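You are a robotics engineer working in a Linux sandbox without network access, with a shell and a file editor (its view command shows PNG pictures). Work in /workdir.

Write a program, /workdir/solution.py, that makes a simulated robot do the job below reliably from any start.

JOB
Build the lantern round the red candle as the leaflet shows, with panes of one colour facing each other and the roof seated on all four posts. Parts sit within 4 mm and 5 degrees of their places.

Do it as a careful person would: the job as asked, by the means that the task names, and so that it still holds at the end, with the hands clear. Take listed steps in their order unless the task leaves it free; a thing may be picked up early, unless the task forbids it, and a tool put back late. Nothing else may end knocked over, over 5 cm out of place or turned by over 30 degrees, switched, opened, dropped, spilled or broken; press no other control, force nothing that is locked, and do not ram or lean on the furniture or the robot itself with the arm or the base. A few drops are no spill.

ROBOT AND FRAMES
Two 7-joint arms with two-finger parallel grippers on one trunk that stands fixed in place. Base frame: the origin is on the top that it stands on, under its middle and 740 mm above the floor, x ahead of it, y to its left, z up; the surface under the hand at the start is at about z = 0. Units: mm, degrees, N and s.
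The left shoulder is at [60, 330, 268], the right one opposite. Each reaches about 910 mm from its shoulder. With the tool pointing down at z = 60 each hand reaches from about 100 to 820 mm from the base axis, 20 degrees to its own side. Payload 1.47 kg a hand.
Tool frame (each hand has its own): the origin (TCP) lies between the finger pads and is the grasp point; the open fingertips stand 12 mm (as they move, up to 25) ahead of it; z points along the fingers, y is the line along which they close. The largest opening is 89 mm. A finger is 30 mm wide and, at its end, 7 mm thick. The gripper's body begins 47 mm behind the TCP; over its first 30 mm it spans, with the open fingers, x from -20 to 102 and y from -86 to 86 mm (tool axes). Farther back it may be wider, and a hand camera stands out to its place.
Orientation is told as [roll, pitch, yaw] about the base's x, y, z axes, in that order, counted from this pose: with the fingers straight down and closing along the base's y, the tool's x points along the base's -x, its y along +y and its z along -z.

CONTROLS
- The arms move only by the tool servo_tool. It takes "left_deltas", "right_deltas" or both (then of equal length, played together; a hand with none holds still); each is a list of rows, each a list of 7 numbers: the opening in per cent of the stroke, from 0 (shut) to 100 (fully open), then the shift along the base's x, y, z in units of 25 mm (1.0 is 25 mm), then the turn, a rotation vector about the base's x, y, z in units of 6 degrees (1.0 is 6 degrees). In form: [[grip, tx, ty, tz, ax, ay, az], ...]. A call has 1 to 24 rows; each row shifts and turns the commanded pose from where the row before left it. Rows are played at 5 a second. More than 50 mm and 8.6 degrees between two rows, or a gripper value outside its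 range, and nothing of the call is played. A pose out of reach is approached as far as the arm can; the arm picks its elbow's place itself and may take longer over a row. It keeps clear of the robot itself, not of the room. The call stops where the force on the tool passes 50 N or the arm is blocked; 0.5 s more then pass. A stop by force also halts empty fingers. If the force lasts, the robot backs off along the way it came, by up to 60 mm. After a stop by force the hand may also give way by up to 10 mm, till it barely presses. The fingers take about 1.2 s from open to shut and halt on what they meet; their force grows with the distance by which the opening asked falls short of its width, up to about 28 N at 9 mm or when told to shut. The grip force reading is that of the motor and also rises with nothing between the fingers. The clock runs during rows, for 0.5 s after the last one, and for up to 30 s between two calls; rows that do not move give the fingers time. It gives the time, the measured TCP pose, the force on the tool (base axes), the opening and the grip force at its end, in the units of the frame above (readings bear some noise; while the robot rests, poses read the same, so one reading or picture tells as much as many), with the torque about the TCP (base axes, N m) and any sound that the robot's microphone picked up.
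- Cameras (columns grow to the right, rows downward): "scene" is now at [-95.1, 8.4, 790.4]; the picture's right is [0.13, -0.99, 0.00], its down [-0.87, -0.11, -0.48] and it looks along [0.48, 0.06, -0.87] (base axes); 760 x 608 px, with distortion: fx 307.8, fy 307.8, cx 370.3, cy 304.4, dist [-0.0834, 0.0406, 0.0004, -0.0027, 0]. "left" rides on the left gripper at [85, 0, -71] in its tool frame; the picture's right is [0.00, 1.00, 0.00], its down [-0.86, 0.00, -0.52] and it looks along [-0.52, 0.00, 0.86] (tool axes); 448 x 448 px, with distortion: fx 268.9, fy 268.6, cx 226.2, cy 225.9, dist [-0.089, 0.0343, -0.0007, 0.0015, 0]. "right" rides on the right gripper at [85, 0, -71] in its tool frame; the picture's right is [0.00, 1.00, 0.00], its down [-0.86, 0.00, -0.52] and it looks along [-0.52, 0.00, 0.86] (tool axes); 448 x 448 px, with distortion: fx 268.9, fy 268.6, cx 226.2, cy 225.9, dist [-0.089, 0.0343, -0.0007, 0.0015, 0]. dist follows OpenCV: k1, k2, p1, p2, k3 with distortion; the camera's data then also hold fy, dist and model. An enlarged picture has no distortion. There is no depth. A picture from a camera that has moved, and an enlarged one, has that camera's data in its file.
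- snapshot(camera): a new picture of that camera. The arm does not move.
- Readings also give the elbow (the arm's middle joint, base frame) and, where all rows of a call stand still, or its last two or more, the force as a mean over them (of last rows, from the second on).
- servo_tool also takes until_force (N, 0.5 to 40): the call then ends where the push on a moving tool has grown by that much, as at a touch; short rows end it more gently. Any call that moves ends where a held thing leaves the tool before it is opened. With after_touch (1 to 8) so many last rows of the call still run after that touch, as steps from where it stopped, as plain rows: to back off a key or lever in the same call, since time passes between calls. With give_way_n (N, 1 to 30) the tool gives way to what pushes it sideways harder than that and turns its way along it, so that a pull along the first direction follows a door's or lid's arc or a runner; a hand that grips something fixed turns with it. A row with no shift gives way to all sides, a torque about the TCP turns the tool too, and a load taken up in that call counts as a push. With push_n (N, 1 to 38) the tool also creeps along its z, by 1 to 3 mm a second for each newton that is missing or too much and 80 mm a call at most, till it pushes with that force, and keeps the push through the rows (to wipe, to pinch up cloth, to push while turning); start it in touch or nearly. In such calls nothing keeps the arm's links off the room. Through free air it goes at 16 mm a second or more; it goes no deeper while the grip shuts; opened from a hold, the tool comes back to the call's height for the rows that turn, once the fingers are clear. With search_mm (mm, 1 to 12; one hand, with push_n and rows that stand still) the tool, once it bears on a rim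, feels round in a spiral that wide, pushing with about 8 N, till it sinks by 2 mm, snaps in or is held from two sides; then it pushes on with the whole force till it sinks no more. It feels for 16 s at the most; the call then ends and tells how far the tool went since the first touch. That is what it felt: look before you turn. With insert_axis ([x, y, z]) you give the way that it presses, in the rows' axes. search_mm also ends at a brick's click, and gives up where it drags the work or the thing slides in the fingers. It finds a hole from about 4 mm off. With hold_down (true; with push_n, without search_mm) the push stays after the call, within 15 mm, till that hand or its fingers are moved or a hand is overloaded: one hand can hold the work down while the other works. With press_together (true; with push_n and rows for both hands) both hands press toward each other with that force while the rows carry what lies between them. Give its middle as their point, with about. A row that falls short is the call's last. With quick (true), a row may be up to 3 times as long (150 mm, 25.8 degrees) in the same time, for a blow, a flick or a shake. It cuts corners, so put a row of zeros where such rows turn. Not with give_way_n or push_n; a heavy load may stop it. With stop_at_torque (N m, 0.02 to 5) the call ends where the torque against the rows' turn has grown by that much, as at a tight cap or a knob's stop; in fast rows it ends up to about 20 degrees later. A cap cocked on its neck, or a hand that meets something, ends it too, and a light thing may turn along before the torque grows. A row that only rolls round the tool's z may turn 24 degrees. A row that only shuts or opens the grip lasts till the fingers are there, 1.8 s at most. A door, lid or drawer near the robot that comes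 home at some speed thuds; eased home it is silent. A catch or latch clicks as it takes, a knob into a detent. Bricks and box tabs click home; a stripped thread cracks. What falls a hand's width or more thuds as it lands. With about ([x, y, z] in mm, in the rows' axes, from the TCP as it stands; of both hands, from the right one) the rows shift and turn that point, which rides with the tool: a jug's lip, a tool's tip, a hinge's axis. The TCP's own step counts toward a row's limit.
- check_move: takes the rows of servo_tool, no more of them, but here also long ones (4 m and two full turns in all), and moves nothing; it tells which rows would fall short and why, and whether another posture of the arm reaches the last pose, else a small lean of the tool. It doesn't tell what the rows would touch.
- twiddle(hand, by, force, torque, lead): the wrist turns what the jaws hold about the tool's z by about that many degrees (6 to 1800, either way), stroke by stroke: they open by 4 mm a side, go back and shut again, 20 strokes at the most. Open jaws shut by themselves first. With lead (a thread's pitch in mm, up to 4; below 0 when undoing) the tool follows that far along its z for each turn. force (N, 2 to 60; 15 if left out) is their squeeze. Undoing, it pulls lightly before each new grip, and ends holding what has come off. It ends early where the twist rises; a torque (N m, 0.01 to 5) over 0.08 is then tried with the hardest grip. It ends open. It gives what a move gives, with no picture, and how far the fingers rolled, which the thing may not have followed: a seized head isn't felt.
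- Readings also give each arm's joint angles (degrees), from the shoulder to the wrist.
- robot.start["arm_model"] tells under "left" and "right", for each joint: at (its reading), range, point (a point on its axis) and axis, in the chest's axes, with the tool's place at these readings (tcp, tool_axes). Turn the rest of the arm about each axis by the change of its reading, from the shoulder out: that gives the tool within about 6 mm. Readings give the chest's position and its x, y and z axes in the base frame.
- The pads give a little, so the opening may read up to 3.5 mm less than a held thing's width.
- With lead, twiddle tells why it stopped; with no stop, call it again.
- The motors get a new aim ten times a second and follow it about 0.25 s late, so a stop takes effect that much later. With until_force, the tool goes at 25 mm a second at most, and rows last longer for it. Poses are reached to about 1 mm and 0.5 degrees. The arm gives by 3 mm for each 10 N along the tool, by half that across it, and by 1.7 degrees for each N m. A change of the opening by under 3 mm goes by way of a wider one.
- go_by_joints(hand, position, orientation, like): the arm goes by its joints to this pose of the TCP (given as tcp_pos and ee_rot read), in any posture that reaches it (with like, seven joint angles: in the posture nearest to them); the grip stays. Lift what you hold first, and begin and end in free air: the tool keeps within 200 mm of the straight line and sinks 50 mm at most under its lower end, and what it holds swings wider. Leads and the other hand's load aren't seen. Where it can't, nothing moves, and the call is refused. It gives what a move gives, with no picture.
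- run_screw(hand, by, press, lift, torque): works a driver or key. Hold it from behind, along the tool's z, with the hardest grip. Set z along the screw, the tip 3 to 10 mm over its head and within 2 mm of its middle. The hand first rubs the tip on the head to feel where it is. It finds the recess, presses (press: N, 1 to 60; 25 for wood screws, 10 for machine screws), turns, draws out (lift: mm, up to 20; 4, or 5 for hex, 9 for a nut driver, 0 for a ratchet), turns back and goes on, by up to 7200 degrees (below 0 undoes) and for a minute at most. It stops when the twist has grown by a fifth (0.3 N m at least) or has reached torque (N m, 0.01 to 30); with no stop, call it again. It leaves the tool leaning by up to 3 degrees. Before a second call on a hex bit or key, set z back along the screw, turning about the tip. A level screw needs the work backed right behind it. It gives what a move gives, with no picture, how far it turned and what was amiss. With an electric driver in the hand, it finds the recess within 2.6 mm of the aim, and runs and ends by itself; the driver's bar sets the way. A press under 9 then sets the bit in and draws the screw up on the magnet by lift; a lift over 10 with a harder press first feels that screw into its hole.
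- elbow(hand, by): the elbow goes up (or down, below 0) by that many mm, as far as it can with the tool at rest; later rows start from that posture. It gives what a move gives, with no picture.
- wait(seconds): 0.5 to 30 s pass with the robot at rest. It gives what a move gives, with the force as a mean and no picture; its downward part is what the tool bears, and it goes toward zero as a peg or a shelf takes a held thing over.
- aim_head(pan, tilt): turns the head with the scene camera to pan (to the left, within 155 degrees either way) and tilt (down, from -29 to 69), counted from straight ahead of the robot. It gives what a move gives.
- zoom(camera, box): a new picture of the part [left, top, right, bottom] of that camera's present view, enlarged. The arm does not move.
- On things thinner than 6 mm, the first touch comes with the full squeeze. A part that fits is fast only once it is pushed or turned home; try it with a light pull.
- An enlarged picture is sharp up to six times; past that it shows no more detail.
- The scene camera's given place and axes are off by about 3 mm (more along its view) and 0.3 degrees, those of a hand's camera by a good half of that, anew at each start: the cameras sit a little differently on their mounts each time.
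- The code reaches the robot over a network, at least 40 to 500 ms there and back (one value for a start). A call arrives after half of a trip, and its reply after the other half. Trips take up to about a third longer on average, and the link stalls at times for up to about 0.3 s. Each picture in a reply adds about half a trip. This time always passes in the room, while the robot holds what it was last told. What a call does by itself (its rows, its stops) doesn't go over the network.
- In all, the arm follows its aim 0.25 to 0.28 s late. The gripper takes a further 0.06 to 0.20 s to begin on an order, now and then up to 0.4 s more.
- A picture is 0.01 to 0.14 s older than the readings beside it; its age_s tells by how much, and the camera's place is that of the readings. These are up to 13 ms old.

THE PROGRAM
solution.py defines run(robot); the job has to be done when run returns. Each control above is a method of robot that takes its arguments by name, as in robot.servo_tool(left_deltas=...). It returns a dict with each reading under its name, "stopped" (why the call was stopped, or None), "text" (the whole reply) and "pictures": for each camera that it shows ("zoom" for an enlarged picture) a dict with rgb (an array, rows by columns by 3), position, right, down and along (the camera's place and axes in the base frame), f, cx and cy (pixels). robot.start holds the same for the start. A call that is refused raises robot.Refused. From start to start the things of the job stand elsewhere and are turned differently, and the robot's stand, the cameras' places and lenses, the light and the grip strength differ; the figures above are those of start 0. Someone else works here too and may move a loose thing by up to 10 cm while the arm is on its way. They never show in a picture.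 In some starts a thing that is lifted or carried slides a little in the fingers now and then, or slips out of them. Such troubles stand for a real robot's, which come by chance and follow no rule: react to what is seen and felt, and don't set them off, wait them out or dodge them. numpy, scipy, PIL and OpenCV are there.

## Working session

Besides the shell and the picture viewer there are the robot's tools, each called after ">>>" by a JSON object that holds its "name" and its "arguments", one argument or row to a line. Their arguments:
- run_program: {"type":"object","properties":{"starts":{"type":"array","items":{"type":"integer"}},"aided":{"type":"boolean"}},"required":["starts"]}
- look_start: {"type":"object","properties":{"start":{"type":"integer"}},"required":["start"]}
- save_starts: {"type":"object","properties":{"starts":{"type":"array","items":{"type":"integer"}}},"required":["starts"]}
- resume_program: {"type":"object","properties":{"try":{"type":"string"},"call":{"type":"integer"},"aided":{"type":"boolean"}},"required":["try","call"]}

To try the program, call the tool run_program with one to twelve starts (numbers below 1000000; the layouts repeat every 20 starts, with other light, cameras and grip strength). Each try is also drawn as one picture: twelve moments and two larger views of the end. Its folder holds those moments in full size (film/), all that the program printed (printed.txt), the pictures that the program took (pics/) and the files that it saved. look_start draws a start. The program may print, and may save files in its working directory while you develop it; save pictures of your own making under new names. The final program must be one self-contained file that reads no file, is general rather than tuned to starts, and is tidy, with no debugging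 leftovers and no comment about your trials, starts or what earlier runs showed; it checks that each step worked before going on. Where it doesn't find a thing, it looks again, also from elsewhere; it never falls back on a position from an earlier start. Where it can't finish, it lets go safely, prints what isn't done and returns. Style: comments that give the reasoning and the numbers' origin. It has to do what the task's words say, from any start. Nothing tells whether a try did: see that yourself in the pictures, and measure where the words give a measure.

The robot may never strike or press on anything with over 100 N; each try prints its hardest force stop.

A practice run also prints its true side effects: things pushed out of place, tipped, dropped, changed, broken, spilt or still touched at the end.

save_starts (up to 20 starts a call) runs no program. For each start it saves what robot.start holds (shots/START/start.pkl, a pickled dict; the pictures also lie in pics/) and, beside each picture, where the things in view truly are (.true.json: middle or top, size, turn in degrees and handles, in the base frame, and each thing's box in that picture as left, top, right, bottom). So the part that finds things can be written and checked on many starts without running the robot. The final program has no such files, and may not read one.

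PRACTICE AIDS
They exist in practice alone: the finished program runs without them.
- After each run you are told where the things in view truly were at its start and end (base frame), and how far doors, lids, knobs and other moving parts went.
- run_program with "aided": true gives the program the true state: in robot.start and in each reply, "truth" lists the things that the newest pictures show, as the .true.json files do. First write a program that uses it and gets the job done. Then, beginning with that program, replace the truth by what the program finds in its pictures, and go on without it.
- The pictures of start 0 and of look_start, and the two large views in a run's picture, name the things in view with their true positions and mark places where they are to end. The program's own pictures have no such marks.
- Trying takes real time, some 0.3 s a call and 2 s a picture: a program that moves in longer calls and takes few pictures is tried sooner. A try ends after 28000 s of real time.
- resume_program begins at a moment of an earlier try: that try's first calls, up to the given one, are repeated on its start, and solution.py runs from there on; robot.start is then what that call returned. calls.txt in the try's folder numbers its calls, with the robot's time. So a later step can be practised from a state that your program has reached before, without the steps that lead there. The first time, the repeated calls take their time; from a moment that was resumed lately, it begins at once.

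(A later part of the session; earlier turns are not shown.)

>>> {"name": "run_program", "arguments": {
  "starts": [2,3,6,7,9,10]
}}

```text
start 2: the program ran to its end; ended at 65 s after 51 calls; force stops 0; side effects: none; picture: runs/015_start2/film.png
truly, at the start (base frame, mm): lantern foot middle [429.0, 8.0, 12.0], turned -84.0 degrees; pillar candle middle [250.0, -118.0, 40.0], turned 34.0 degrees; grooved post middle [346.0, 389.0, 83.0], turned 98.0 degrees; grooved post middle [354.0, 335.0, 83.0], turned -172.0 degrees; grooved post middle [362.0, 280.0, 83.0], turned 8.0 degrees; grooved post middle [370.0, 226.0, 83.0], turned -172.0 degrees; amber pane middle [451.0, -167.0, 68.0], turned 5.0 degrees; frosted pane middle [455.0, -211.0, 68.0], turned 5.0 degrees; amber pane middle [463.0, -298.0, 68.0], turned 5.0 degrees; frosted pane middle [458.0, -251.0, 68.0], turned 5.0 degrees; lantern roof middle [256.0, 90.0, 33.0], turned 70.0 degrees; post block middle [358.0, 308.0, 15.0], turned -82.0 degrees; pane block middle [457.0, -231.0, 15.0], turned -85.0 degrees; leaflet middle [637.0, 0.0, 133.0], turned -90.0 degrees; wooden lid middle [638.0, 420.0, 79.0], turned -96.0 degrees; candle middle [638.0, 420.0, 40.0], turned -96.0 degrees
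truly, at the end (base frame, mm): lantern foot middle [429.0, 8.0, 12.0], turned -84.0 degrees; pillar candle middle [250.0, -118.0, 40.0], turned 34.0 degrees; grooved post middle [346.0, 389.0, 83.0], turned 98.0 degrees; grooved post middle [354.0, 335.0, 83.0], turned -172.0 degrees; grooved post middle [362.0, 280.0, 83.0], turned 8.0 degrees; grooved post middle [370.0, 226.0, 83.0], turned -172.0 degrees; amber pane middle [451.0, -167.0, 68.0], turned 5.0 degrees; frosted pane middle [455.0, -211.0, 68.0], turned 5.0 degrees; amber pane middle [463.0, -298.0, 68.0], turned 5.0 degrees; frosted pane middle [458.0, -251.0, 68.0], turned 5.0 degrees; lantern roof middle [256.0, 90.0, 33.0], turned 70.0 degrees; leaflet middle [637.0, 0.0, 133.0], turned -90.0 degrees; pane block middle [457.0, -231.0, 15.0], turned -85.0 degrees; post block middle [358.0, 308.0, 15.0], turned -82.0 degrees
    ~~~~~~~~~^^^^^^^^^^^^^^^^^^^^^^^^^^^^^^^^^^^^^^^^^^^^^^^^^^^^^^^^^^^^^^^^^^^^
  File "solution.py", line 1164, in take
    arm, stop = self.plan(shape, source)
                ~~~~~~~~~^^^^^^^^^^^^^^^
  File "solution.py", line 1505, in g
    if after: after(s, r, *a, **k)
              ~~~~~^^^^^^^^^^^^^^^
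  File "solution.py", line 1511, in <lambda>
    _wrap(Builder, 'plan', lambda s, r, *a, **k: _log('  plan', r[0].arm.side, at(r[0].pick.pose).round(), round(r[0].pick.yaw), at(r[0].place.pose).r
                                                                ^^^^^^^^
AttributeError: 'Arm' object has no attribute 'arm'. Did you mean: 'aim'?

[ 51    64] END

start 3: the program ran to its end; ended at 69 s after 51 calls; force stops 0; side effects: none; picture: runs/015_start3/film.png
truly, at the start (base frame, mm): lantern foot middle [413.0, 142.0, 12.0], turned -2.0 degrees; pillar candle middle [266.0, 159.0, 40.0], turned 131.0 degrees; grooved post middle [361.0, 465.0, 83.0], turned 109.0 degrees; grooved post middle [379.0, 413.0, 83.0], turned -161.0 degrees; grooved post middle [397.0, 361.0, 83.0], turned 19.0 degrees; grooved post middle [416.0, 309.0, 83.0], turned -161.0 degrees; amber pane middle [452.0, -109.0, 68.0], turned -1.0 degrees; frosted pane middle [451.0, -153.0, 68.0], turned -1.0 degrees; amber pane middle [449.0, -241.0, 68.0], turned -1.0 degrees; frosted pane middle [450.0, -194.0, 68.0], turned -1.0 degrees; lantern roof middle [194.0, 5.0, 33.0], turned -150.0 degrees; pane block middle [451.0, -173.0, 15.0], turned -91.0 degrees; leaflet middle [632.0, 111.0, 133.0], turned -90.0 degrees; post block middle [388.0, 387.0, 15.0], turned -71.0 degrees; wooden lid middle [638.0, 520.0, 79.0], turned -96.0 degrees
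truly, at the end (base frame, mm): lantern foot middle [413.0, 142.0, 12.0], turned -2.0 degrees; pillar candle middle [266.0, 159.0, 40.0], turned 131.0 degrees; grooved post middle [361.0, 465.0, 83.0], turned 109.0 degrees; grooved post middle [379.0, 413.0, 83.0], turned -161.0 degrees; grooved post middle [397.0, 361.0, 83.0], turned 19.0 degrees; grooved post middle [416.0, 309.0, 83.0], turned -161.0 degrees; amber pane middle [452.0, -109.0, 68.0], turned -1.0 degrees; frosted pane middle [451.0, -153.0, 68.0], turned -1.0 degrees; amber pane middle [449.0, -241.0, 68.0], turned -1.0 degrees; frosted pane middle [450.0, -194.0, 68.0], turned -1.0 degrees; lantern roof middle [194.0, 5.0, 33.0], turned -150.0 degrees; leaflet middle [632.0, 111.0, 133.0], turned -90.0 degrees; post block middle [388.0, 387.0, 15.0], turned -71.0 degrees; pane block middle [451.0, -173.0, 15.0], turned -91.0 degrees
    ~~~~~~~~~^^^^^^^^^^^^^^^^^^^^^^^^^^^^^^^^^^^^^^^^^^^^^^^^^^^^^^^^^^^^^^^^^^^^
  File "solution.py", line 1164, in take
    arm, stop = self.plan(shape, source)
                ~~~~~~~~~^^^^^^^^^^^^^^^
  File "solution.py", line 1505, in g
    if after: after(s, r, *a, **k)
              ~~~~~^^^^^^^^^^^^^^^
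  File "solution.py", line 1511, in <lambda>
    _wrap(Builder, 'plan', lambda s, r, *a, **k: _log('  plan', r[0].arm.side, at(r[0].pick.pose).round(), round(r[0].pick.yaw), at(r[0].place.pose).r
                                                                ^^^^^^^^
AttributeError: 'Arm' object has no attribute 'arm'. Did you mean: 'aim'?

[ 51    68] END

start 6: the program ran to its end; ended at 55 s after 51 calls; force stops 0; side effects: none; picture: runs/015_start6/film.png
truly, at the start (base frame, mm): lantern foot middle [357.0, 42.0, 12.0], turned 171.0 degrees; pillar candle middle [191.0, 126.0, 40.0], turned 150.0 degrees; grooved post middle [370.0, 356.0, 83.0], turned 109.0 degrees; grooved post middle [388.0, 304.0, 83.0], turned -161.0 degrees; grooved post middle [406.0, 252.0, 83.0], turned 19.0 degrees; grooved post middle [424.0, 200.0, 83.0], turned -161.0 degrees; amber pane middle [387.0, -222.0, 68.0], turned 1.0 degrees; frosted pane middle [388.0, -266.0, 68.0], turned 1.0 degrees; amber pane middle [389.0, -354.0, 68.0], turned 1.0 degrees; frosted pane middle [388.0, -307.0, 68.0], turned 1.0 degrees; lantern roof middle [211.0, -219.0, 33.0], turned 125.0 degrees; pane block middle [388.0, -286.0, 15.0], turned -89.0 degrees; leaflet middle [609.0, 55.0, 133.0], turned -91.0 degrees; post block middle [397.0, 278.0, 15.0], turned -71.0 degrees
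truly, at the end (base frame, mm): lantern foot middle [357.0, 42.0, 12.0], turned 171.0 degrees; pillar candle middle [191.0, 126.0, 40.0], turned 150.0 degrees; grooved post middle [370.0, 356.0, 83.0], turned 109.0 degrees; grooved post middle [388.0, 304.0, 83.0], turned -161.0 degrees; grooved post middle [406.0, 252.0, 83.0], turned 19.0 degrees; grooved post middle [424.0, 200.0, 83.0], turned -161.0 degrees; amber pane middle [387.0, -222.0, 68.0], turned 1.0 degrees; frosted pane middle [388.0, -266.0, 68.0], turned 1.0 degrees; amber pane middle [389.0, -354.0, 68.0], turned 1.0 degrees; frosted pane middle [388.0, -307.0, 68.0], turned 1.0 degrees; lantern roof middle [211.0, -219.0, 33.0], turned 125.0 degrees; leaflet middle [609.0, 55.0, 133.0], turned -91.0 degrees; post block middle [397.0, 278.0, 15.0], turned -71.0 degrees; pane block middle [388.0, -286.0, 15.0], turned -89.0 degrees
    ~~~~~~~~~^^^^^^^^^^^^^^^^^^^^^^^^^^^^^^^^^^^^^^^^^^^^^^^^^^^^^^^^^^^^^^^^^^^^
  File "solution.py", line 1164, in take
    arm, stop = self.plan(shape, source)
                ~~~~~~~~~^^^^^^^^^^^^^^^
  File "solution.py", line 1505, in g
    if after: after(s, r, *a, **k)
              ~~~~~^^^^^^^^^^^^^^^
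  File "solution.py", line 1511, in <lambda>
    _wrap(Builder, 'plan', lambda s, r, *a, **k: _log('  plan', r[0].arm.side, at(r[0].pick.pose).round(), round(r[0].pick.yaw), at(r[0].place.pose).r
                                                                ^^^^^^^^
AttributeError: 'Arm' object has no attribute 'arm'. Did you mean: 'aim'?

[ 51    54] END

start 7: the program ran to its end; ended at 62 s after 80 calls; force stops 0; side effects: none; picture: runs/015_start7/film.png
truly, at the start (base frame, mm): lantern foot middle [220.0, 72.0, 12.0], turned 35.0 degrees; pillar candle middle [205.0, 274.0, 40.0], turned -90.0 degrees; grooved post middle [308.0, 376.0, 83.0], turned 116.0 degrees; grooved post middle [332.0, 327.0, 83.0], turned -154.0 degrees; grooved post middle [355.0, 277.0, 83.0], turned 26.0 degrees; grooved post middle [379.0, 227.0, 83.0], turned -154.0 degrees; amber pane middle [336.0, -116.0, 68.0], turned -12.0 degrees; frosted pane middle [327.0, -159.0, 68.0], turned -12.0 degrees; amber pane middle [308.0, -245.0, 68.0], turned -12.0 degrees; frosted pane middle [318.0, -199.0, 68.0], turned -12.0 degrees; lantern roof middle [147.0, -194.0, 33.0], turned -174.0 degrees; leaflet middle [537.0, 50.0, 133.0], turned -90.0 degrees; pane block middle [323.0, -179.0, 15.0], turned -102.0 degrees; post block middle [344.0, 302.0, 15.0], turned -64.0 degrees; wooden lid middle [538.0, 470.0, 79.0], turned -96.0 degrees; candle middle [538.0, 470.0, 40.0], turned -96.0 degrees
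truly, at the end (base frame, mm): lantern foot middle [220.0, 72.0, 12.0], turned 35.0 degrees; pillar candle middle [205.0, 274.0, 40.0], turned -90.0 degrees; grooved post middle [308.0, 376.0, 83.0], turned 116.0 degrees; grooved post middle [332.0, 327.0, 83.0], turned -154.0 degrees; grooved post middle [355.0, 277.0, 83.0], turned 26.0 degrees; grooved post middle [379.0, 227.0, 83.0], turned -154.0 degrees; amber pane middle [336.0, -116.0, 68.0], turned -12.0 degrees; frosted pane middle [327.0, -159.0, 68.0], turned -12.0 degrees; amber pane middle [308.0, -245.0, 68.0], turned -12.0 degrees; frosted pane middle [318.0, -199.0, 68.0], turned -12.0 degrees; lantern roof middle [147.0, -194.0, 33.0], turned -174.0 degrees; wooden lid middle [538.0, 470.0, 79.0], turned -96.0 degrees; wooden lid middle [563.0, 565.0, 79.0], turned -82.0 degrees; post block middle [344.0, 302.0, 15.0], turned -64.0 degrees; candle middle [538.0, 470.0, 40.0], turned -96.0 degrees; candle middle [563.0, 565.0, 40.0], turned -82.0 degrees
    ~~~~~~~~~^^^^^^^^^^^^^^^^^^^^^^^^^^^^^^^^^^^^^^^^^^^^^^^^^^^^^^^^^^^^^^^^^^^^
  File "solution.py", line 1164, in take
    arm, stop = self.plan(shape, source)
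                ~~~~~~~~~^^^^^^^^^^^^^^^
  File "solution.py", line 1505, in g
    if after: after(s, r, *a, **k)
              ~~~~~^^^^^^^^^^^^^^^
  File "solution.py", line 1511, in <lambda>
    _wrap(Builder, 'plan', lambda s, r, *a, **k: _log('  plan', r[0].arm.side, at(r[0].pick.pose).round(), round(r[0].pick.yaw), at(r[0].place.pose).r
                                                                ^^^^^^^^
AttributeError: 'Arm' object has no attribute 'arm'. Did you mean: 'aim'?

[ 80    62] END

start 9: the program ran to its end; ended at 69 s after 51 calls; force stops 0; side effects: none; picture: runs/015_start9/film.png
truly, at the start (base frame, mm): lantern foot middle [339.0, 34.0, 12.0], turned -14.0 degrees; pillar candle middle [100.0, 93.0, 40.0], turned 11.0 degrees; grooved post middle [297.0, 371.0, 83.0], turned 88.0 degrees; grooved post middle [295.0, 316.0, 83.0], turned 178.0 degrees; grooved post middle [293.0, 261.0, 83.0], turned -2.0 degrees; grooved post middle [291.0, 206.0, 83.0], turned 178.0 degrees; amber pane middle [374.0, -145.0, 68.0], turned 1.0 degrees; frosted pane middle [374.0, -189.0, 68.0], turned 1.0 degrees; amber pane middle [376.0, -277.0, 68.0], turned 1.0 degrees; frosted pane middle [375.0, -230.0, 68.0], turned 1.0 degrees; lantern roof middle [179.0, -187.0, 33.0], turned 3.0 degrees; pane block middle [375.0, -210.0, 15.0], turned -89.0 degrees; post block middle [294.0, 288.0, 15.0], turned -92.0 degrees; leaflet middle [555.0, -19.0, 133.0], turned -93.0 degrees; wooden lid middle [588.0, 420.0, 79.0], turned -96.0 degrees; candle middle [588.0, 420.0, 40.0], turned -96.0 degrees
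truly, at the end (base frame, mm): lantern foot middle [339.0, 34.0, 12.0], turned -14.0 degrees; pillar candle middle [100.0, 93.0, 40.0], turned 11.0 degrees; grooved post middle [297.0, 371.0, 83.0], turned 88.0 degrees; grooved post middle [295.0, 316.0, 83.0], turned 178.0 degrees; grooved post middle [293.0, 261.0, 83.0], turned -2.0 degrees; grooved post middle [291.0, 206.0, 83.0], turned 178.0 degrees; amber pane middle [374.0, -145.0, 68.0], turned 1.0 degrees; frosted pane middle [374.0, -189.0, 68.0], turned 1.0 degrees; amber pane middle [376.0, -277.0, 68.0], turned 1.0 degrees; frosted pane middle [375.0, -230.0, 68.0], turned 1.0 degrees; lantern roof middle [179.0, -187.0, 33.0], turned 3.0 degrees; leaflet middle [555.0, -19.0, 133.0], turned -93.0 degrees; pane block middle [375.0, -210.0, 15.0], turned -89.0 degrees; post block middle [294.0, 288.0, 15.0], turned -92.0 degrees
    ~~~~~~~~~^^^^^^^^^^^^^^^^^^^^^^^^^^^^^^^^^^^^^^^^^^^^^^^^^^^^^^^^^^^^^^^^^^^^
  File "solution.py", line 1164, in take
    arm, stop = self.plan(shape, source)
                ~~~~~~~~~^^^^^^^^^^^^^^^
  File "solution.py", line 1505, in g
    if after: after(s, r, *a, **k)
              ~~~~~^^^^^^^^^^^^^^^
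  File "solution.py", line 1511, in <lambda>
    _wrap(Builder, 'plan', lambda s, r, *a, **k: _log('  plan', r[0].arm.side, at(r[0].pick.pose).round(), round(r[0].pick.yaw), at(r[0].place.pose).r
                                                                ^^^^^^^^
AttributeError: 'Arm' object has no attribute 'arm'. Did you mean: 'aim'?

[ 51    67] END

start 10: the program ran to its end; ended at 63 s after 51 calls; force stops 0; side effects: none; picture: runs/015_start10/film.png
truly, at the start (base frame, mm): lantern foot middle [287.0, 91.0, 12.0], turned 99.0 degrees; pillar candle middle [427.0, 141.0, 40.0], turned 4.0 degrees; grooved post middle [472.0, 465.0, 83.0], turned 64.0 degrees; grooved post middle [447.0, 416.0, 83.0], turned 154.0 degrees; grooved post middle [423.0, 366.0, 83.0], turned -26.0 degrees; grooved post middle [399.0, 317.0, 83.0], turned 154.0 degrees; amber pane middle [460.0, 26.0, 68.0], turned 3.0 degrees; frosted pane middle [462.0, -18.0, 68.0], turned 3.0 degrees; amber pane middle [466.0, -106.0, 68.0], turned 3.0 degrees; frosted pane middle [464.0, -58.0, 68.0], turned 3.0 degrees; lantern roof middle [296.0, -135.0, 33.0], turned 178.0 degrees; post block middle [435.0, 391.0, 15.0], turned -116.0 degrees; pane block middle [463.0, -38.0, 15.0], turned -87.0 degrees; leaflet middle [637.0, 100.0, 133.0], turned -90.0 degrees; wooden lid middle [638.0, 520.0, 79.0], turned -96.0 degrees; candle middle [638.0, 520.0, 40.0], turned -96.0 degrees
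truly, at the end (base frame, mm): lantern foot middle [287.0, 91.0, 12.0], turned 99.0 degrees; pillar candle middle [427.0, 141.0, 40.0], turned 4.0 degrees; grooved post middle [472.0, 465.0, 83.0], turned 64.0 degrees; grooved post middle [447.0, 416.0, 83.0], turned 154.0 degrees; grooved post middle [423.0, 366.0, 83.0], turned -26.0 degrees; grooved post middle [399.0, 317.0, 83.0], turned 154.0 degrees; amber pane middle [460.0, 26.0, 68.0], turned 3.0 degrees; frosted pane middle [462.0, -18.0, 68.0], turned 3.0 degrees; amber pane middle [466.0, -106.0, 68.0], turned 3.0 degrees; frosted pane middle [464.0, -58.0, 68.0], turned 3.0 degrees; lantern roof middle [296.0, -135.0, 33.0], turned 178.0 degrees; pane block middle [463.0, -38.0, 15.0], turned -87.0 degrees; leaflet middle [637.0, 100.0, 133.0], turned -90.0 degrees; post block middle [435.0, 391.0, 15.0], turned -116.0 degrees
    ~~~~~~~~~^^^^^^^^^^^^^^^^^^^^^^^^^^^^^^^^^^^^^^^^^^^^^^^^^^^^^^^^^^^^^^^^^^^^
  File "solution.py", line 1164, in take
    arm, stop = self.plan(shape, source)
                ~~~~~~~~~^^^^^^^^^^^^^^^
  File "solution.py", line 1505, in g
    if after: after(s, r, *a, **k)
              ~~~~~^^^^^^^^^^^^^^^
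  File "solution.py", line 1511, in <lambda>
    _wrap(Builder, 'plan', lambda s, r, *a, **k: _log('  plan', r[0].arm.side, at(r[0].pick.pose).round(), round(r[0].pick.yaw), at(r[0].place.pose).r
                                                                ^^^^^^^^
AttributeError: 'Arm' object has no attribute 'arm'. Did you mean: 'aim'?

[ 51    62] END
```

```bash
cd /workdir && ls -la . src dev && cat dev/hooks.py dev/build.sh dev/ed.py
```

```text
.:
total 112
drwxr-xr-x  9 agent agent  4096 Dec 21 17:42 .
drwxr-xr-x 22 root  root   4096 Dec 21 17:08 ..
drwxr-xr-x  2 agent agent  4096 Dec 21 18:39 __pycache__
drwxr-xr-x  3 agent agent  4096 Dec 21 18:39 dev
drwxr-xr-x  2 agent agent  4096 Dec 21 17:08 pics
drwxr-xr-x 32 agent agent  4096 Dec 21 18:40 runs
drwxr-xr-x 22 agent agent  4096 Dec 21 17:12 shots
-rw-r--r--  1 agent agent 73059 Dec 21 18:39 solution.py
drwxr-xr-x  2 agent agent  4096 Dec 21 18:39 src
drwxr-xr-x  3 agent agent  4096 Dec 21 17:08 start0

dev:
total 7140
drwxr-xr-x 3 agent agent    4096 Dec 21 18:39 .
drwxr-xr-x 9 agent agent    4096 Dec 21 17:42 ..
-rw-r--r-- 1 agent agent   67124 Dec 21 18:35 _all.py
-rw-r--r-- 1 agent agent 1109084 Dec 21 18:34 a.png
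-rw-r--r-- 1 agent agent 1150566 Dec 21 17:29 b.png
-rw-r--r-- 1 agent agent     880 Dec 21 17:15 bp.py
-rwxr-xr-x 1 agent agent     219 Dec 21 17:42 build.sh
-rw-r--r-- 1 agent agent    1878 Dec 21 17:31 col.py
-rw-r--r-- 1 agent agent     721 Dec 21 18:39 ed.py
-rw-r--r-- 1 agent agent    1634 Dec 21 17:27 exp.py
-rw-r--r-- 1 agent agent    3216 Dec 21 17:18 fit0.py
-rw-r--r-- 1 agent agent    4760 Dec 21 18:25 hooks.py
-rw-r--r-- 1 agent agent    1417 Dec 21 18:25 lib.py
-rw-r--r-- 1 agent agent     606 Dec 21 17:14 mont.py
-rw-r--r-- 1 agent agent    1015 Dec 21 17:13 sheet.py
-rw-r--r-- 1 agent agent 2461959 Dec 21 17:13 sheet0.png
-rw-r--r-- 1 agent agent 2439347 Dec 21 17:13 sheet1.png
drwxr-xr-x 2 agent agent    4096 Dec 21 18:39 src_v1
-rw-r--r-- 1 agent agent    1164 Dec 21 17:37 t1.py
-rw-r--r-- 1 agent agent     691 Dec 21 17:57 t2.py
-rw-r--r-- 1 agent agent     920 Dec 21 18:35 t3.py
-rw-r--r-- 1 agent agent     954 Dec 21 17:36 t_spot.py

src:
total 88
drwxr-xr-x 2 agent agent  4096 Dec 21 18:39 .
drwxr-xr-x 9 agent agent  4096 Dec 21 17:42 ..
-rw-r--r-- 1 agent agent  3112 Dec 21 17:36 10_geometry.py
-rw-r--r-- 1 agent agent  5347 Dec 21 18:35 20_parts.py
-rw-r--r-- 1 agent agent 18032 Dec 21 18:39 30_vision.py
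-rw-r--r-- 1 agent agent 11054 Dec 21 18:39 40_arm.py
-rw-r--r-- 1 agent agent 12402 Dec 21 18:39 50_bench.py
-rw-r--r-- 1 agent agent 18352 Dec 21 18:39 60_build.py


# ======== dev hooks ========
import traceback as _tb, sys as _sys, pickle as _pk
np.set_printoptions(precision=2, suppress=True, linewidth=200)
_G = {'t': 0, 'n': 0, 'truth': None}
def _log(*a): print('[%3d %5.0f]' % (_G['n'], _G['t']), *a)
class _Spy:
    def __init__(s, r): s.r = r; s.start = r.start; s.Refused = r.Refused
    def __getattr__(s, name):
        f = getattr(s.r, name)
        def g(**k):
            r = f(**k); _G['n'] += 1; _G['t'] = r.get('t', _G['t']); _G['truth'] = r.get('truth')
            for p in r.get('pictures', {}).values(): _G['p'] = _G.get('p', 0) + 1; p['index'] = _G['p']
            if name == 'check_move' and 'fall short' in r['text']: _log('  chk', r['text'][:170].replace('hand would fall short', '').replace('(1 is at the shoulder)', ''))
            if r.get('stopped') and 'as much as was asked' not in r['stopped']: _log('STOP', r['stopped'][:120])
            for l in r.get('text', '').split('\n'):
                if 'sound' in l or 'heard' in l or 'thud' in l: _log('SOUND', l)
            return r
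        return g
_fit0 = fit
_FITS = []
_vi = View.__init__
def _view_init(s, picture, mount=np.eye(4), blockers=(), white=None):
    _vi(s, picture, mount, blockers, white); s.rec = (picture.get('index'), mount, [tuple(b) for b in blockers], s.white)
View.__init__ = _view_init
_NM = {**NAMES}
def fit(shape, guess, views, spread, blockers=()):
    r = _fit0(shape, guess, views, spread, blockers)
    who = _sys._getframe(1).f_code.co_name
    _FITS.append((_G['n'], who, _NM.get(shape), guess, [v.rec for v in views], spread, [tuple(b) for b in blockers], tuple(r)))
    _log('  fit', who, _NM.get(shape, '?'), 's%.2f n%d' % (r.support, r.count), 'd', unstep(inv(guess) @ r.pose), 'at', at(r.pose).round(1), '%.1f' % yaw_of(r.pose))
    try:
        ims = []
        for v in views:
            im = np.ascontiguousarray(v.rgb.clip(0, 255).astype(np.uint8)[:, :, ::-1]); e = Edges(shape, r.pose, v, blockers, np.zeros(6))
            if e.count:
                off, _, cl = e.nearest(1.2)
                for p, o, c, s in zip(e.pixel, off, cl, e.scale):
                    cv2.circle(im, tuple(int(round(x)) for x in p), 1, (0, 255, 0) if abs(o) < .7 + .12 * s and c > .25 else (255, 0, 255), -1)
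            ims.append(cv2.resize(im, (448 * im.shape[1] // im.shape[0], 448)))
        _G['k'] = _G.get('k', 0) + 1
        cv2.imwrite('fit_%03d_%03d_%s_%s.jpg' % (_G['n'], _G['k'], who, _NM.get(shape, 'x').replace(' ', '')), np.hstack(ims), [cv2.IMWRITE_JPEG_QUALITY, 80])
    except Exception: _tb.print_exc()
    return r
_cal0 = calibrate
def calibrate(s, f):
    r = _cal0(s, f); _log('CAL', len(s), unstep(r[0]), at(r[1]), '%.2f misfit %.1f' % (yaw_of(r[1]), r[2])); return r
_miss0 = Search.missed
def _missed(s, o): _log('  miss', o, 'z %.2f' % _sys._getframe(1).f_locals['reached'][2], 'aim', _sys._getframe(1).f_locals['offset']); _miss0(s, o)
Search.missed = _missed
def _wrap(cls, name, after=None):
    if not hasattr(cls, name): return
    f = getattr(cls, name)
    def g(s, *a, **k):
        if after is None: _log('>>', name, *[x for x in a if isinstance(x, (str, int, list))])
        r = f(s, *a, **k)
        if after: after(s, r, *a, **k)
        return r
    setattr(cls, name, g)
for _n in ('place_candle', 'place_post', 'place_pane', 'place_roof', 'find', 'aim_head', 'recover', 'inspect', 'stand_up'): _wrap(Builder, _n)
_wrap(Builder, 'enter', lambda s, r, arm, tip, hole, *a, **k: _log('  enter', r, apply(inv(hole) @ arm.part(), tip), 'F', arm.force))
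_wrap(Builder, 'check_hold', lambda s, r, arm, *a, **k: _log('  hold', unstep(arm.hold @ pose(yaw=-90 * round(yaw_of(arm.hold) / 90))), 'w', arm.width))
_wrap(Builder, 'plan', lambda s, r, *a, **k: _log('  plan', r[0].arm.side, at(r[0].pick.pose).round(), round(r[0].pick.yaw), at(r[0].place.pose).round(), round(r[0].place.yaw)))
_wrap(Builder, 'feel_rim', lambda s, r, arm, *a, **k: _log('  felt', at(arm.hold)))
_lg = Builder.let_go
def _letgo(s, arm, *a, **k):
    if arm.shape: _log('  let go', _NM[arm.shape], 'top at', at(arm.part()), 'on foot', at(inv(s.foot) @ arm.part()), 'tilt %.1f' % tilt_of(arm.part()), 'F', arm.force)
    return _lg(s, arm, *a, **k)
Builder.let_go = _letgo
_run0 = run
def run(robot):
    import io, contextlib
    buf = io.StringIO()
    try:
        with contextlib.redirect_stdout(buf):
            try: _run0(_Spy(robot))
            except Exception: print(_tb.format_exc()[-900:])
            _log('END')
    finally:
        _pk.dump(_FITS, open('fits.pkl', 'wb'))
        open('log.txt', 'w').write(buf.getvalue())
        L = buf.getvalue().split('\n')
        print('\n'.join([l[:150] for l in L if not l.startswith('[') or any(w in l for w in ('STOP', 'SOUND', 'END'))][-14:]))
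#!/bin/bash
cd /workdir; cat src/[0-9]*.py > solution.py
if [ "$1" = dev ]; then cat dev/hooks.py >> solution.py; fi
if [ -n "$2" ]; then cat $2 >> solution.py; fi
python3 -m py_compile solution.py && wc -l solution.py
def sub(f,a,b,n=1):
    f={'G':'src/10_geometry.py','P':'src/20_parts.py','V':'src/30_vision.py','A':'src/40_arm.py','N':'src/50_bench.py','B':'src/60_build.py','H':'dev/hooks.py'}.get(f,f)
    f='/workdir/'+f
    s=open(f).read(); assert s.count(a)>=1,(f,a); assert n==0 or s.count(a)==1,('many',f,a); open(f,'w').write(s.replace(a,b))
def between(f,a,b,new):
    """replace from the start of a up to the start of b"""
    f={'G':'src/10_geometry.py','P':'src/20_parts.py','V':'src/30_vision.py','A':'src/40_arm.py','N':'src/50_bench.py','B':'src/60_build.py','H':'dev/hooks.py'}.get(f,f)
    f='/workdir/'+f
    s=open(f).read(); i=s.index(a); j=s.index(b,i+len(a)) if b else len(s); open(f,'w').write(s[:i]+new+s[j:])
```

```bash
cd /workdir && cat src/10_geometry.py src/20_parts.py
```

```text
import itertools
from collections import namedtuple

import cv2
import numpy as np
from scipy import ndimage
from scipy.optimize import least_squares
from scipy.spatial.transform import Rotation

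# ----------------------------------------------------------------------------------------------
# Poses are 4 x 4 matrices; lengths are in mm, angles in degrees.
# ----------------------------------------------------------------------------------------------

X, Y, Z = np.eye(3)


def pose(position=(0, 0, 0), yaw=0.0):
    c, s = np.cos(np.radians(yaw)), np.sin(np.radians(yaw))
    T = np.eye(4)
    T[:2, :2] = [[c, -s], [s, c]]
    T[:3, 3] = position
    return T


def step(d):
    """The pose for six numbers: a shift and a rotation vector."""
    T = pose(d[:3])
    T[:3, :3] = Rotation.from_rotvec(np.asarray(d[3:], float), degrees=True).as_matrix()
    return T


def unstep(T):
    return np.r_[T[:3, 3], Rotation.from_matrix(T[:3, :3]).as_rotvec(degrees=True)]


def turn(axis, angle):
    return step(np.r_[0, 0, 0, np.asarray(axis) * angle])


def inv(T):
    return np.linalg.inv(T)


def apply(T, points):
    return np.asarray(points, float) @ T[:3, :3].T + T[:3, 3]


def at(T):
    return T[:3, 3].copy()


def shifted(T, shift):
    return pose(shift) @ T


def at_height(T, z):
    return shifted(T, Z * (z - T[2, 3]))


def norm(v):
    return np.linalg.norm(v, axis=-1)


def unit(v):
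    return v / (norm(v)[..., None] + 1e-12)


def wrap(angle, period=360.0):
    return (angle + period / 2) % period - period / 2


def yaw_of(T):
    """The turn about the vertical that is left when the tilt is taken out."""
    return np.degrees(np.arctan2(T[1, 0] - T[0, 1], T[0, 0] + T[1, 1]))


def tilt_of(T):
    return np.degrees(np.arccos(np.clip(T[2, 2], -1, 1)))


def upright(T):
    return pose(at(T), yaw_of(T))


def apart(A, B):
    """The distance between two poses, seen from above."""
    return norm(at(A)[:2] - at(B)[:2])


CORNERS = np.array(list(itertools.product((-1, 1), repeat=3)), float)


class Box(namedtuple("Box", "frame half")):
    @staticmethod
    def between(low, high):
        low, high = np.array(low, float), np.array(high, float)
        return Box(pose((low + high) / 2), abs(high - low) / 2)

    def moved(self, T):
        return Box(T @ self.frame, self.half)

    def grown(self, margin):
        return Box(self.frame, self.half + margin)

    def corners(self):
        return apply(self.frame, CORNERS * self.half)

    def distance(self, points):
        """From points to the box; below zero inside it."""
        over = abs(apply(inv(self.frame), points)) - self.half
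        return norm(np.maximum(over, 0)) + np.minimum(over.max(-1), 0)

    def hides(self, eye, points):
        """Which points the box hides from the eye."""
        local = inv(self.frame)
        origin = apply(local, eye)
        ray = apply(local, points) - origin + 1e-9
        a, b = (-self.half - origin) / ray, (self.half - origin) / ray
        enter, leave = np.minimum(a, b).max(1), np.maximum(a, b).min(1)
        return (enter < leave) & (enter < 1) & (leave > 0)


# ----------------------------------------------------------------------------------------------
# The kit. All sizes were measured on the parts in enlarged pictures.
# ----------------------------------------------------------------------------------------------

FOOT_TOP = 24.0
SOCKET = 48.0            # from the foot's middle to a socket's, along either side
SOCKET_DEPTH = 16.0
RECESS_DEPTH = 8.0
CANDLE_HEIGHT = 70.0
POST_LENGTH = 150.0
POST_TOP = FOOT_TOP - SOCKET_DEPTH + POST_LENGTH
GROOVE_FLOOR = 5.0       # from a post's axis; grooves are 4 mm wide and 4 mm deep
PANE_WIDTH, PANE_HEIGHT = 85.0, 120.0
ROOF_HEIGHT = 65.0
ROOF_SOCKET_DEPTH = 8.0
RACK_TOP, RACK_FLOOR = 30.0, 8.0
POST_HOLES = (-82.5, -27.5, 27.5, 82.5)
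PANE_SLOTS = (-66.0, -22.0, 22.0, 66.0)


def rectangle(a, b, middle=(0, 0)):
    return np.array([(a, -b), (a, b), (-a, b), (-a, -b)], float) + middle


def circle(radius):
    angle = np.radians(np.arange(0, 360, 7.5))
    return radius * np.c_[np.cos(angle), np.sin(angle)]


class Shape:
    """A part as a camera sees it: points on its edges, and the solids that fill its outline."""

    def __init__(self, paint, spacing, period=360, inner=0.4):
        self.paint, self.spacing, self.period = paint, spacing, period
        self.inner = inner                 # how surely edges within the outline show
        self.samples = np.zeros((0, 14))   # point, tangent, both faces' normals, bevel, smooth
        self.solids = []                   # corner points of convex pieces
        self.boxes = []                    # the same pieces, roughly, for hiding and clearance
        self.load = []                     # room where other parts may stand on it

    def edge(self, p, q, a, b, bevel=0.0, smooth=False, spacing=None):
        """An edge from p to q between faces with normals a and b. A smooth one belongs to a
        curved face and shows only where it is the outline."""
        p, q = np.array(p, float), np.array(q, float)
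        count = max(1, round(norm(q - p) / (spacing or self.spacing)))
        rows = [np.r_[p + (q - p) * (i + 0.5) / count, unit(q - p), a, b, bevel, smooth]
                for i in range(count)]
        self.samples = np.vstack([self.samples, rows])
        return self

    def prism(self, outline, low, high, bevel=0.0, rim_spacing=None):
        for before, p, q in zip(np.roll(outline, 1, 0), outline, np.roll(outline, -1, 0)):
            side, last = (unit(np.cross([*d, 0], Z)) for d in (q - p, p - before))
            self.edge([*p, high], [*q, high], side, Z, bevel, spacing=rim_spacing)
            self.edge([*p, low], [*q, low], side, -Z, bevel, spacing=rim_spacing)
            smooth = side @ last > 0.9
            self.edge([*p, low], [*p, high], side, last, 0 if smooth else bevel, smooth)
        self.solids.append(np.array([[*p, z] for p in outline for z in (low, high)]))
        self.boxes.append(Box.between([*outline.min(0), low], [*outline.max(0), high]))
        return self

    def pocket(self, outline, z):
        """The rim of a hole in a top face."""
        for p, q in zip(outline, np.roll(outline, -1, 0)):
            self.edge([*p, z], [*q, z], unit(np.cross(Z, [*(q - p), 0])), Z, spacing=3.5)
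        return self

    def placed(self, T, margin=0.0):
        return [box.moved(T).grown(margin) for box in self.boxes]

    def corners(self, T):
        return apply(T, np.vstack(self.solids))


def make_foot():
    shape = Shape("dark", 4, period=90, inner=1).prism(rectangle(66, 66), 0, FOOT_TOP)
    for middle in rectangle(SOCKET, SOCKET):
        shape.pocket(rectangle(9.5, 9.5, middle), FOOT_TOP)
    return shape.pocket(circle(26), FOOT_TOP)


def make_roof():
    shape = Shape("copper", 4, period=90).prism(rectangle(66, 66), -ROOF_HEIGHT, -53, bevel=0.8)
    shape.prism(circle(14), -24, -3)
    shape.solids.append(np.r_[np.c_[rectangle(62, 62), [-53] * 4],
                              np.c_[rectangle(17, 17), [-25] * 4]])
    shape.boxes.append(Box.between([-40, -40, -53], [40, 40, -38]))
    return shape


def make_rack(a, b, holes, height):
    shape = Shape("wood", 5, period=180).prism(rectangle(a, b), 0, RACK_TOP, bevel=1.0)
    shape.load = [Box.between([x - holes[1], -holes[2], RACK_TOP], [x + holes[1], holes[2], height])
                  for x in holes[0]]
    return shape


def make_groove():
    """The edges that a groove in its +x face adds to a post."""
    shape = Shape(None, 0.6)
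    shape.edge([GROOVE_FLOOR, -1.4, 0], [GROOVE_FLOOR, 1.4, 0], X, Z)
    for side in (-1, 1):
        shape.edge([5.6, 2 * side, 0], [8.0, 2 * side, 0], -side * Y, Z)
    return shape


# The foot and the racks have their origin under their middle. Parts that get carried have it in
# the middle of their top, where the fingers hold them. A post's grooves face its +x and +y; a
# pane's width runs along its x.
FOOT = make_foot()
POST_RACK = make_rack(110, 35, (POST_HOLES, 11, 11), RACK_FLOOR + POST_LENGTH)
PANE_RACK = make_rack(90, 55, (PANE_SLOTS, 5, 44), RACK_FLOOR + PANE_HEIGHT)
CANDLE = Shape("red", 4, period=1, inner=0.1).prism(circle(25), -CANDLE_HEIGHT, 0, bevel=1.0)
POST = Shape("wood", 5, period=90).prism(rectangle(9, 9), -POST_LENGTH, 0, 0.6, rim_spacing=1.2)
PANE = Shape(None, 4, period=180).prism(rectangle(PANE_WIDTH / 2, 1.5), -PANE_HEIGHT, 0)
ROOF = make_roof()
GROOVE = make_groove()
```

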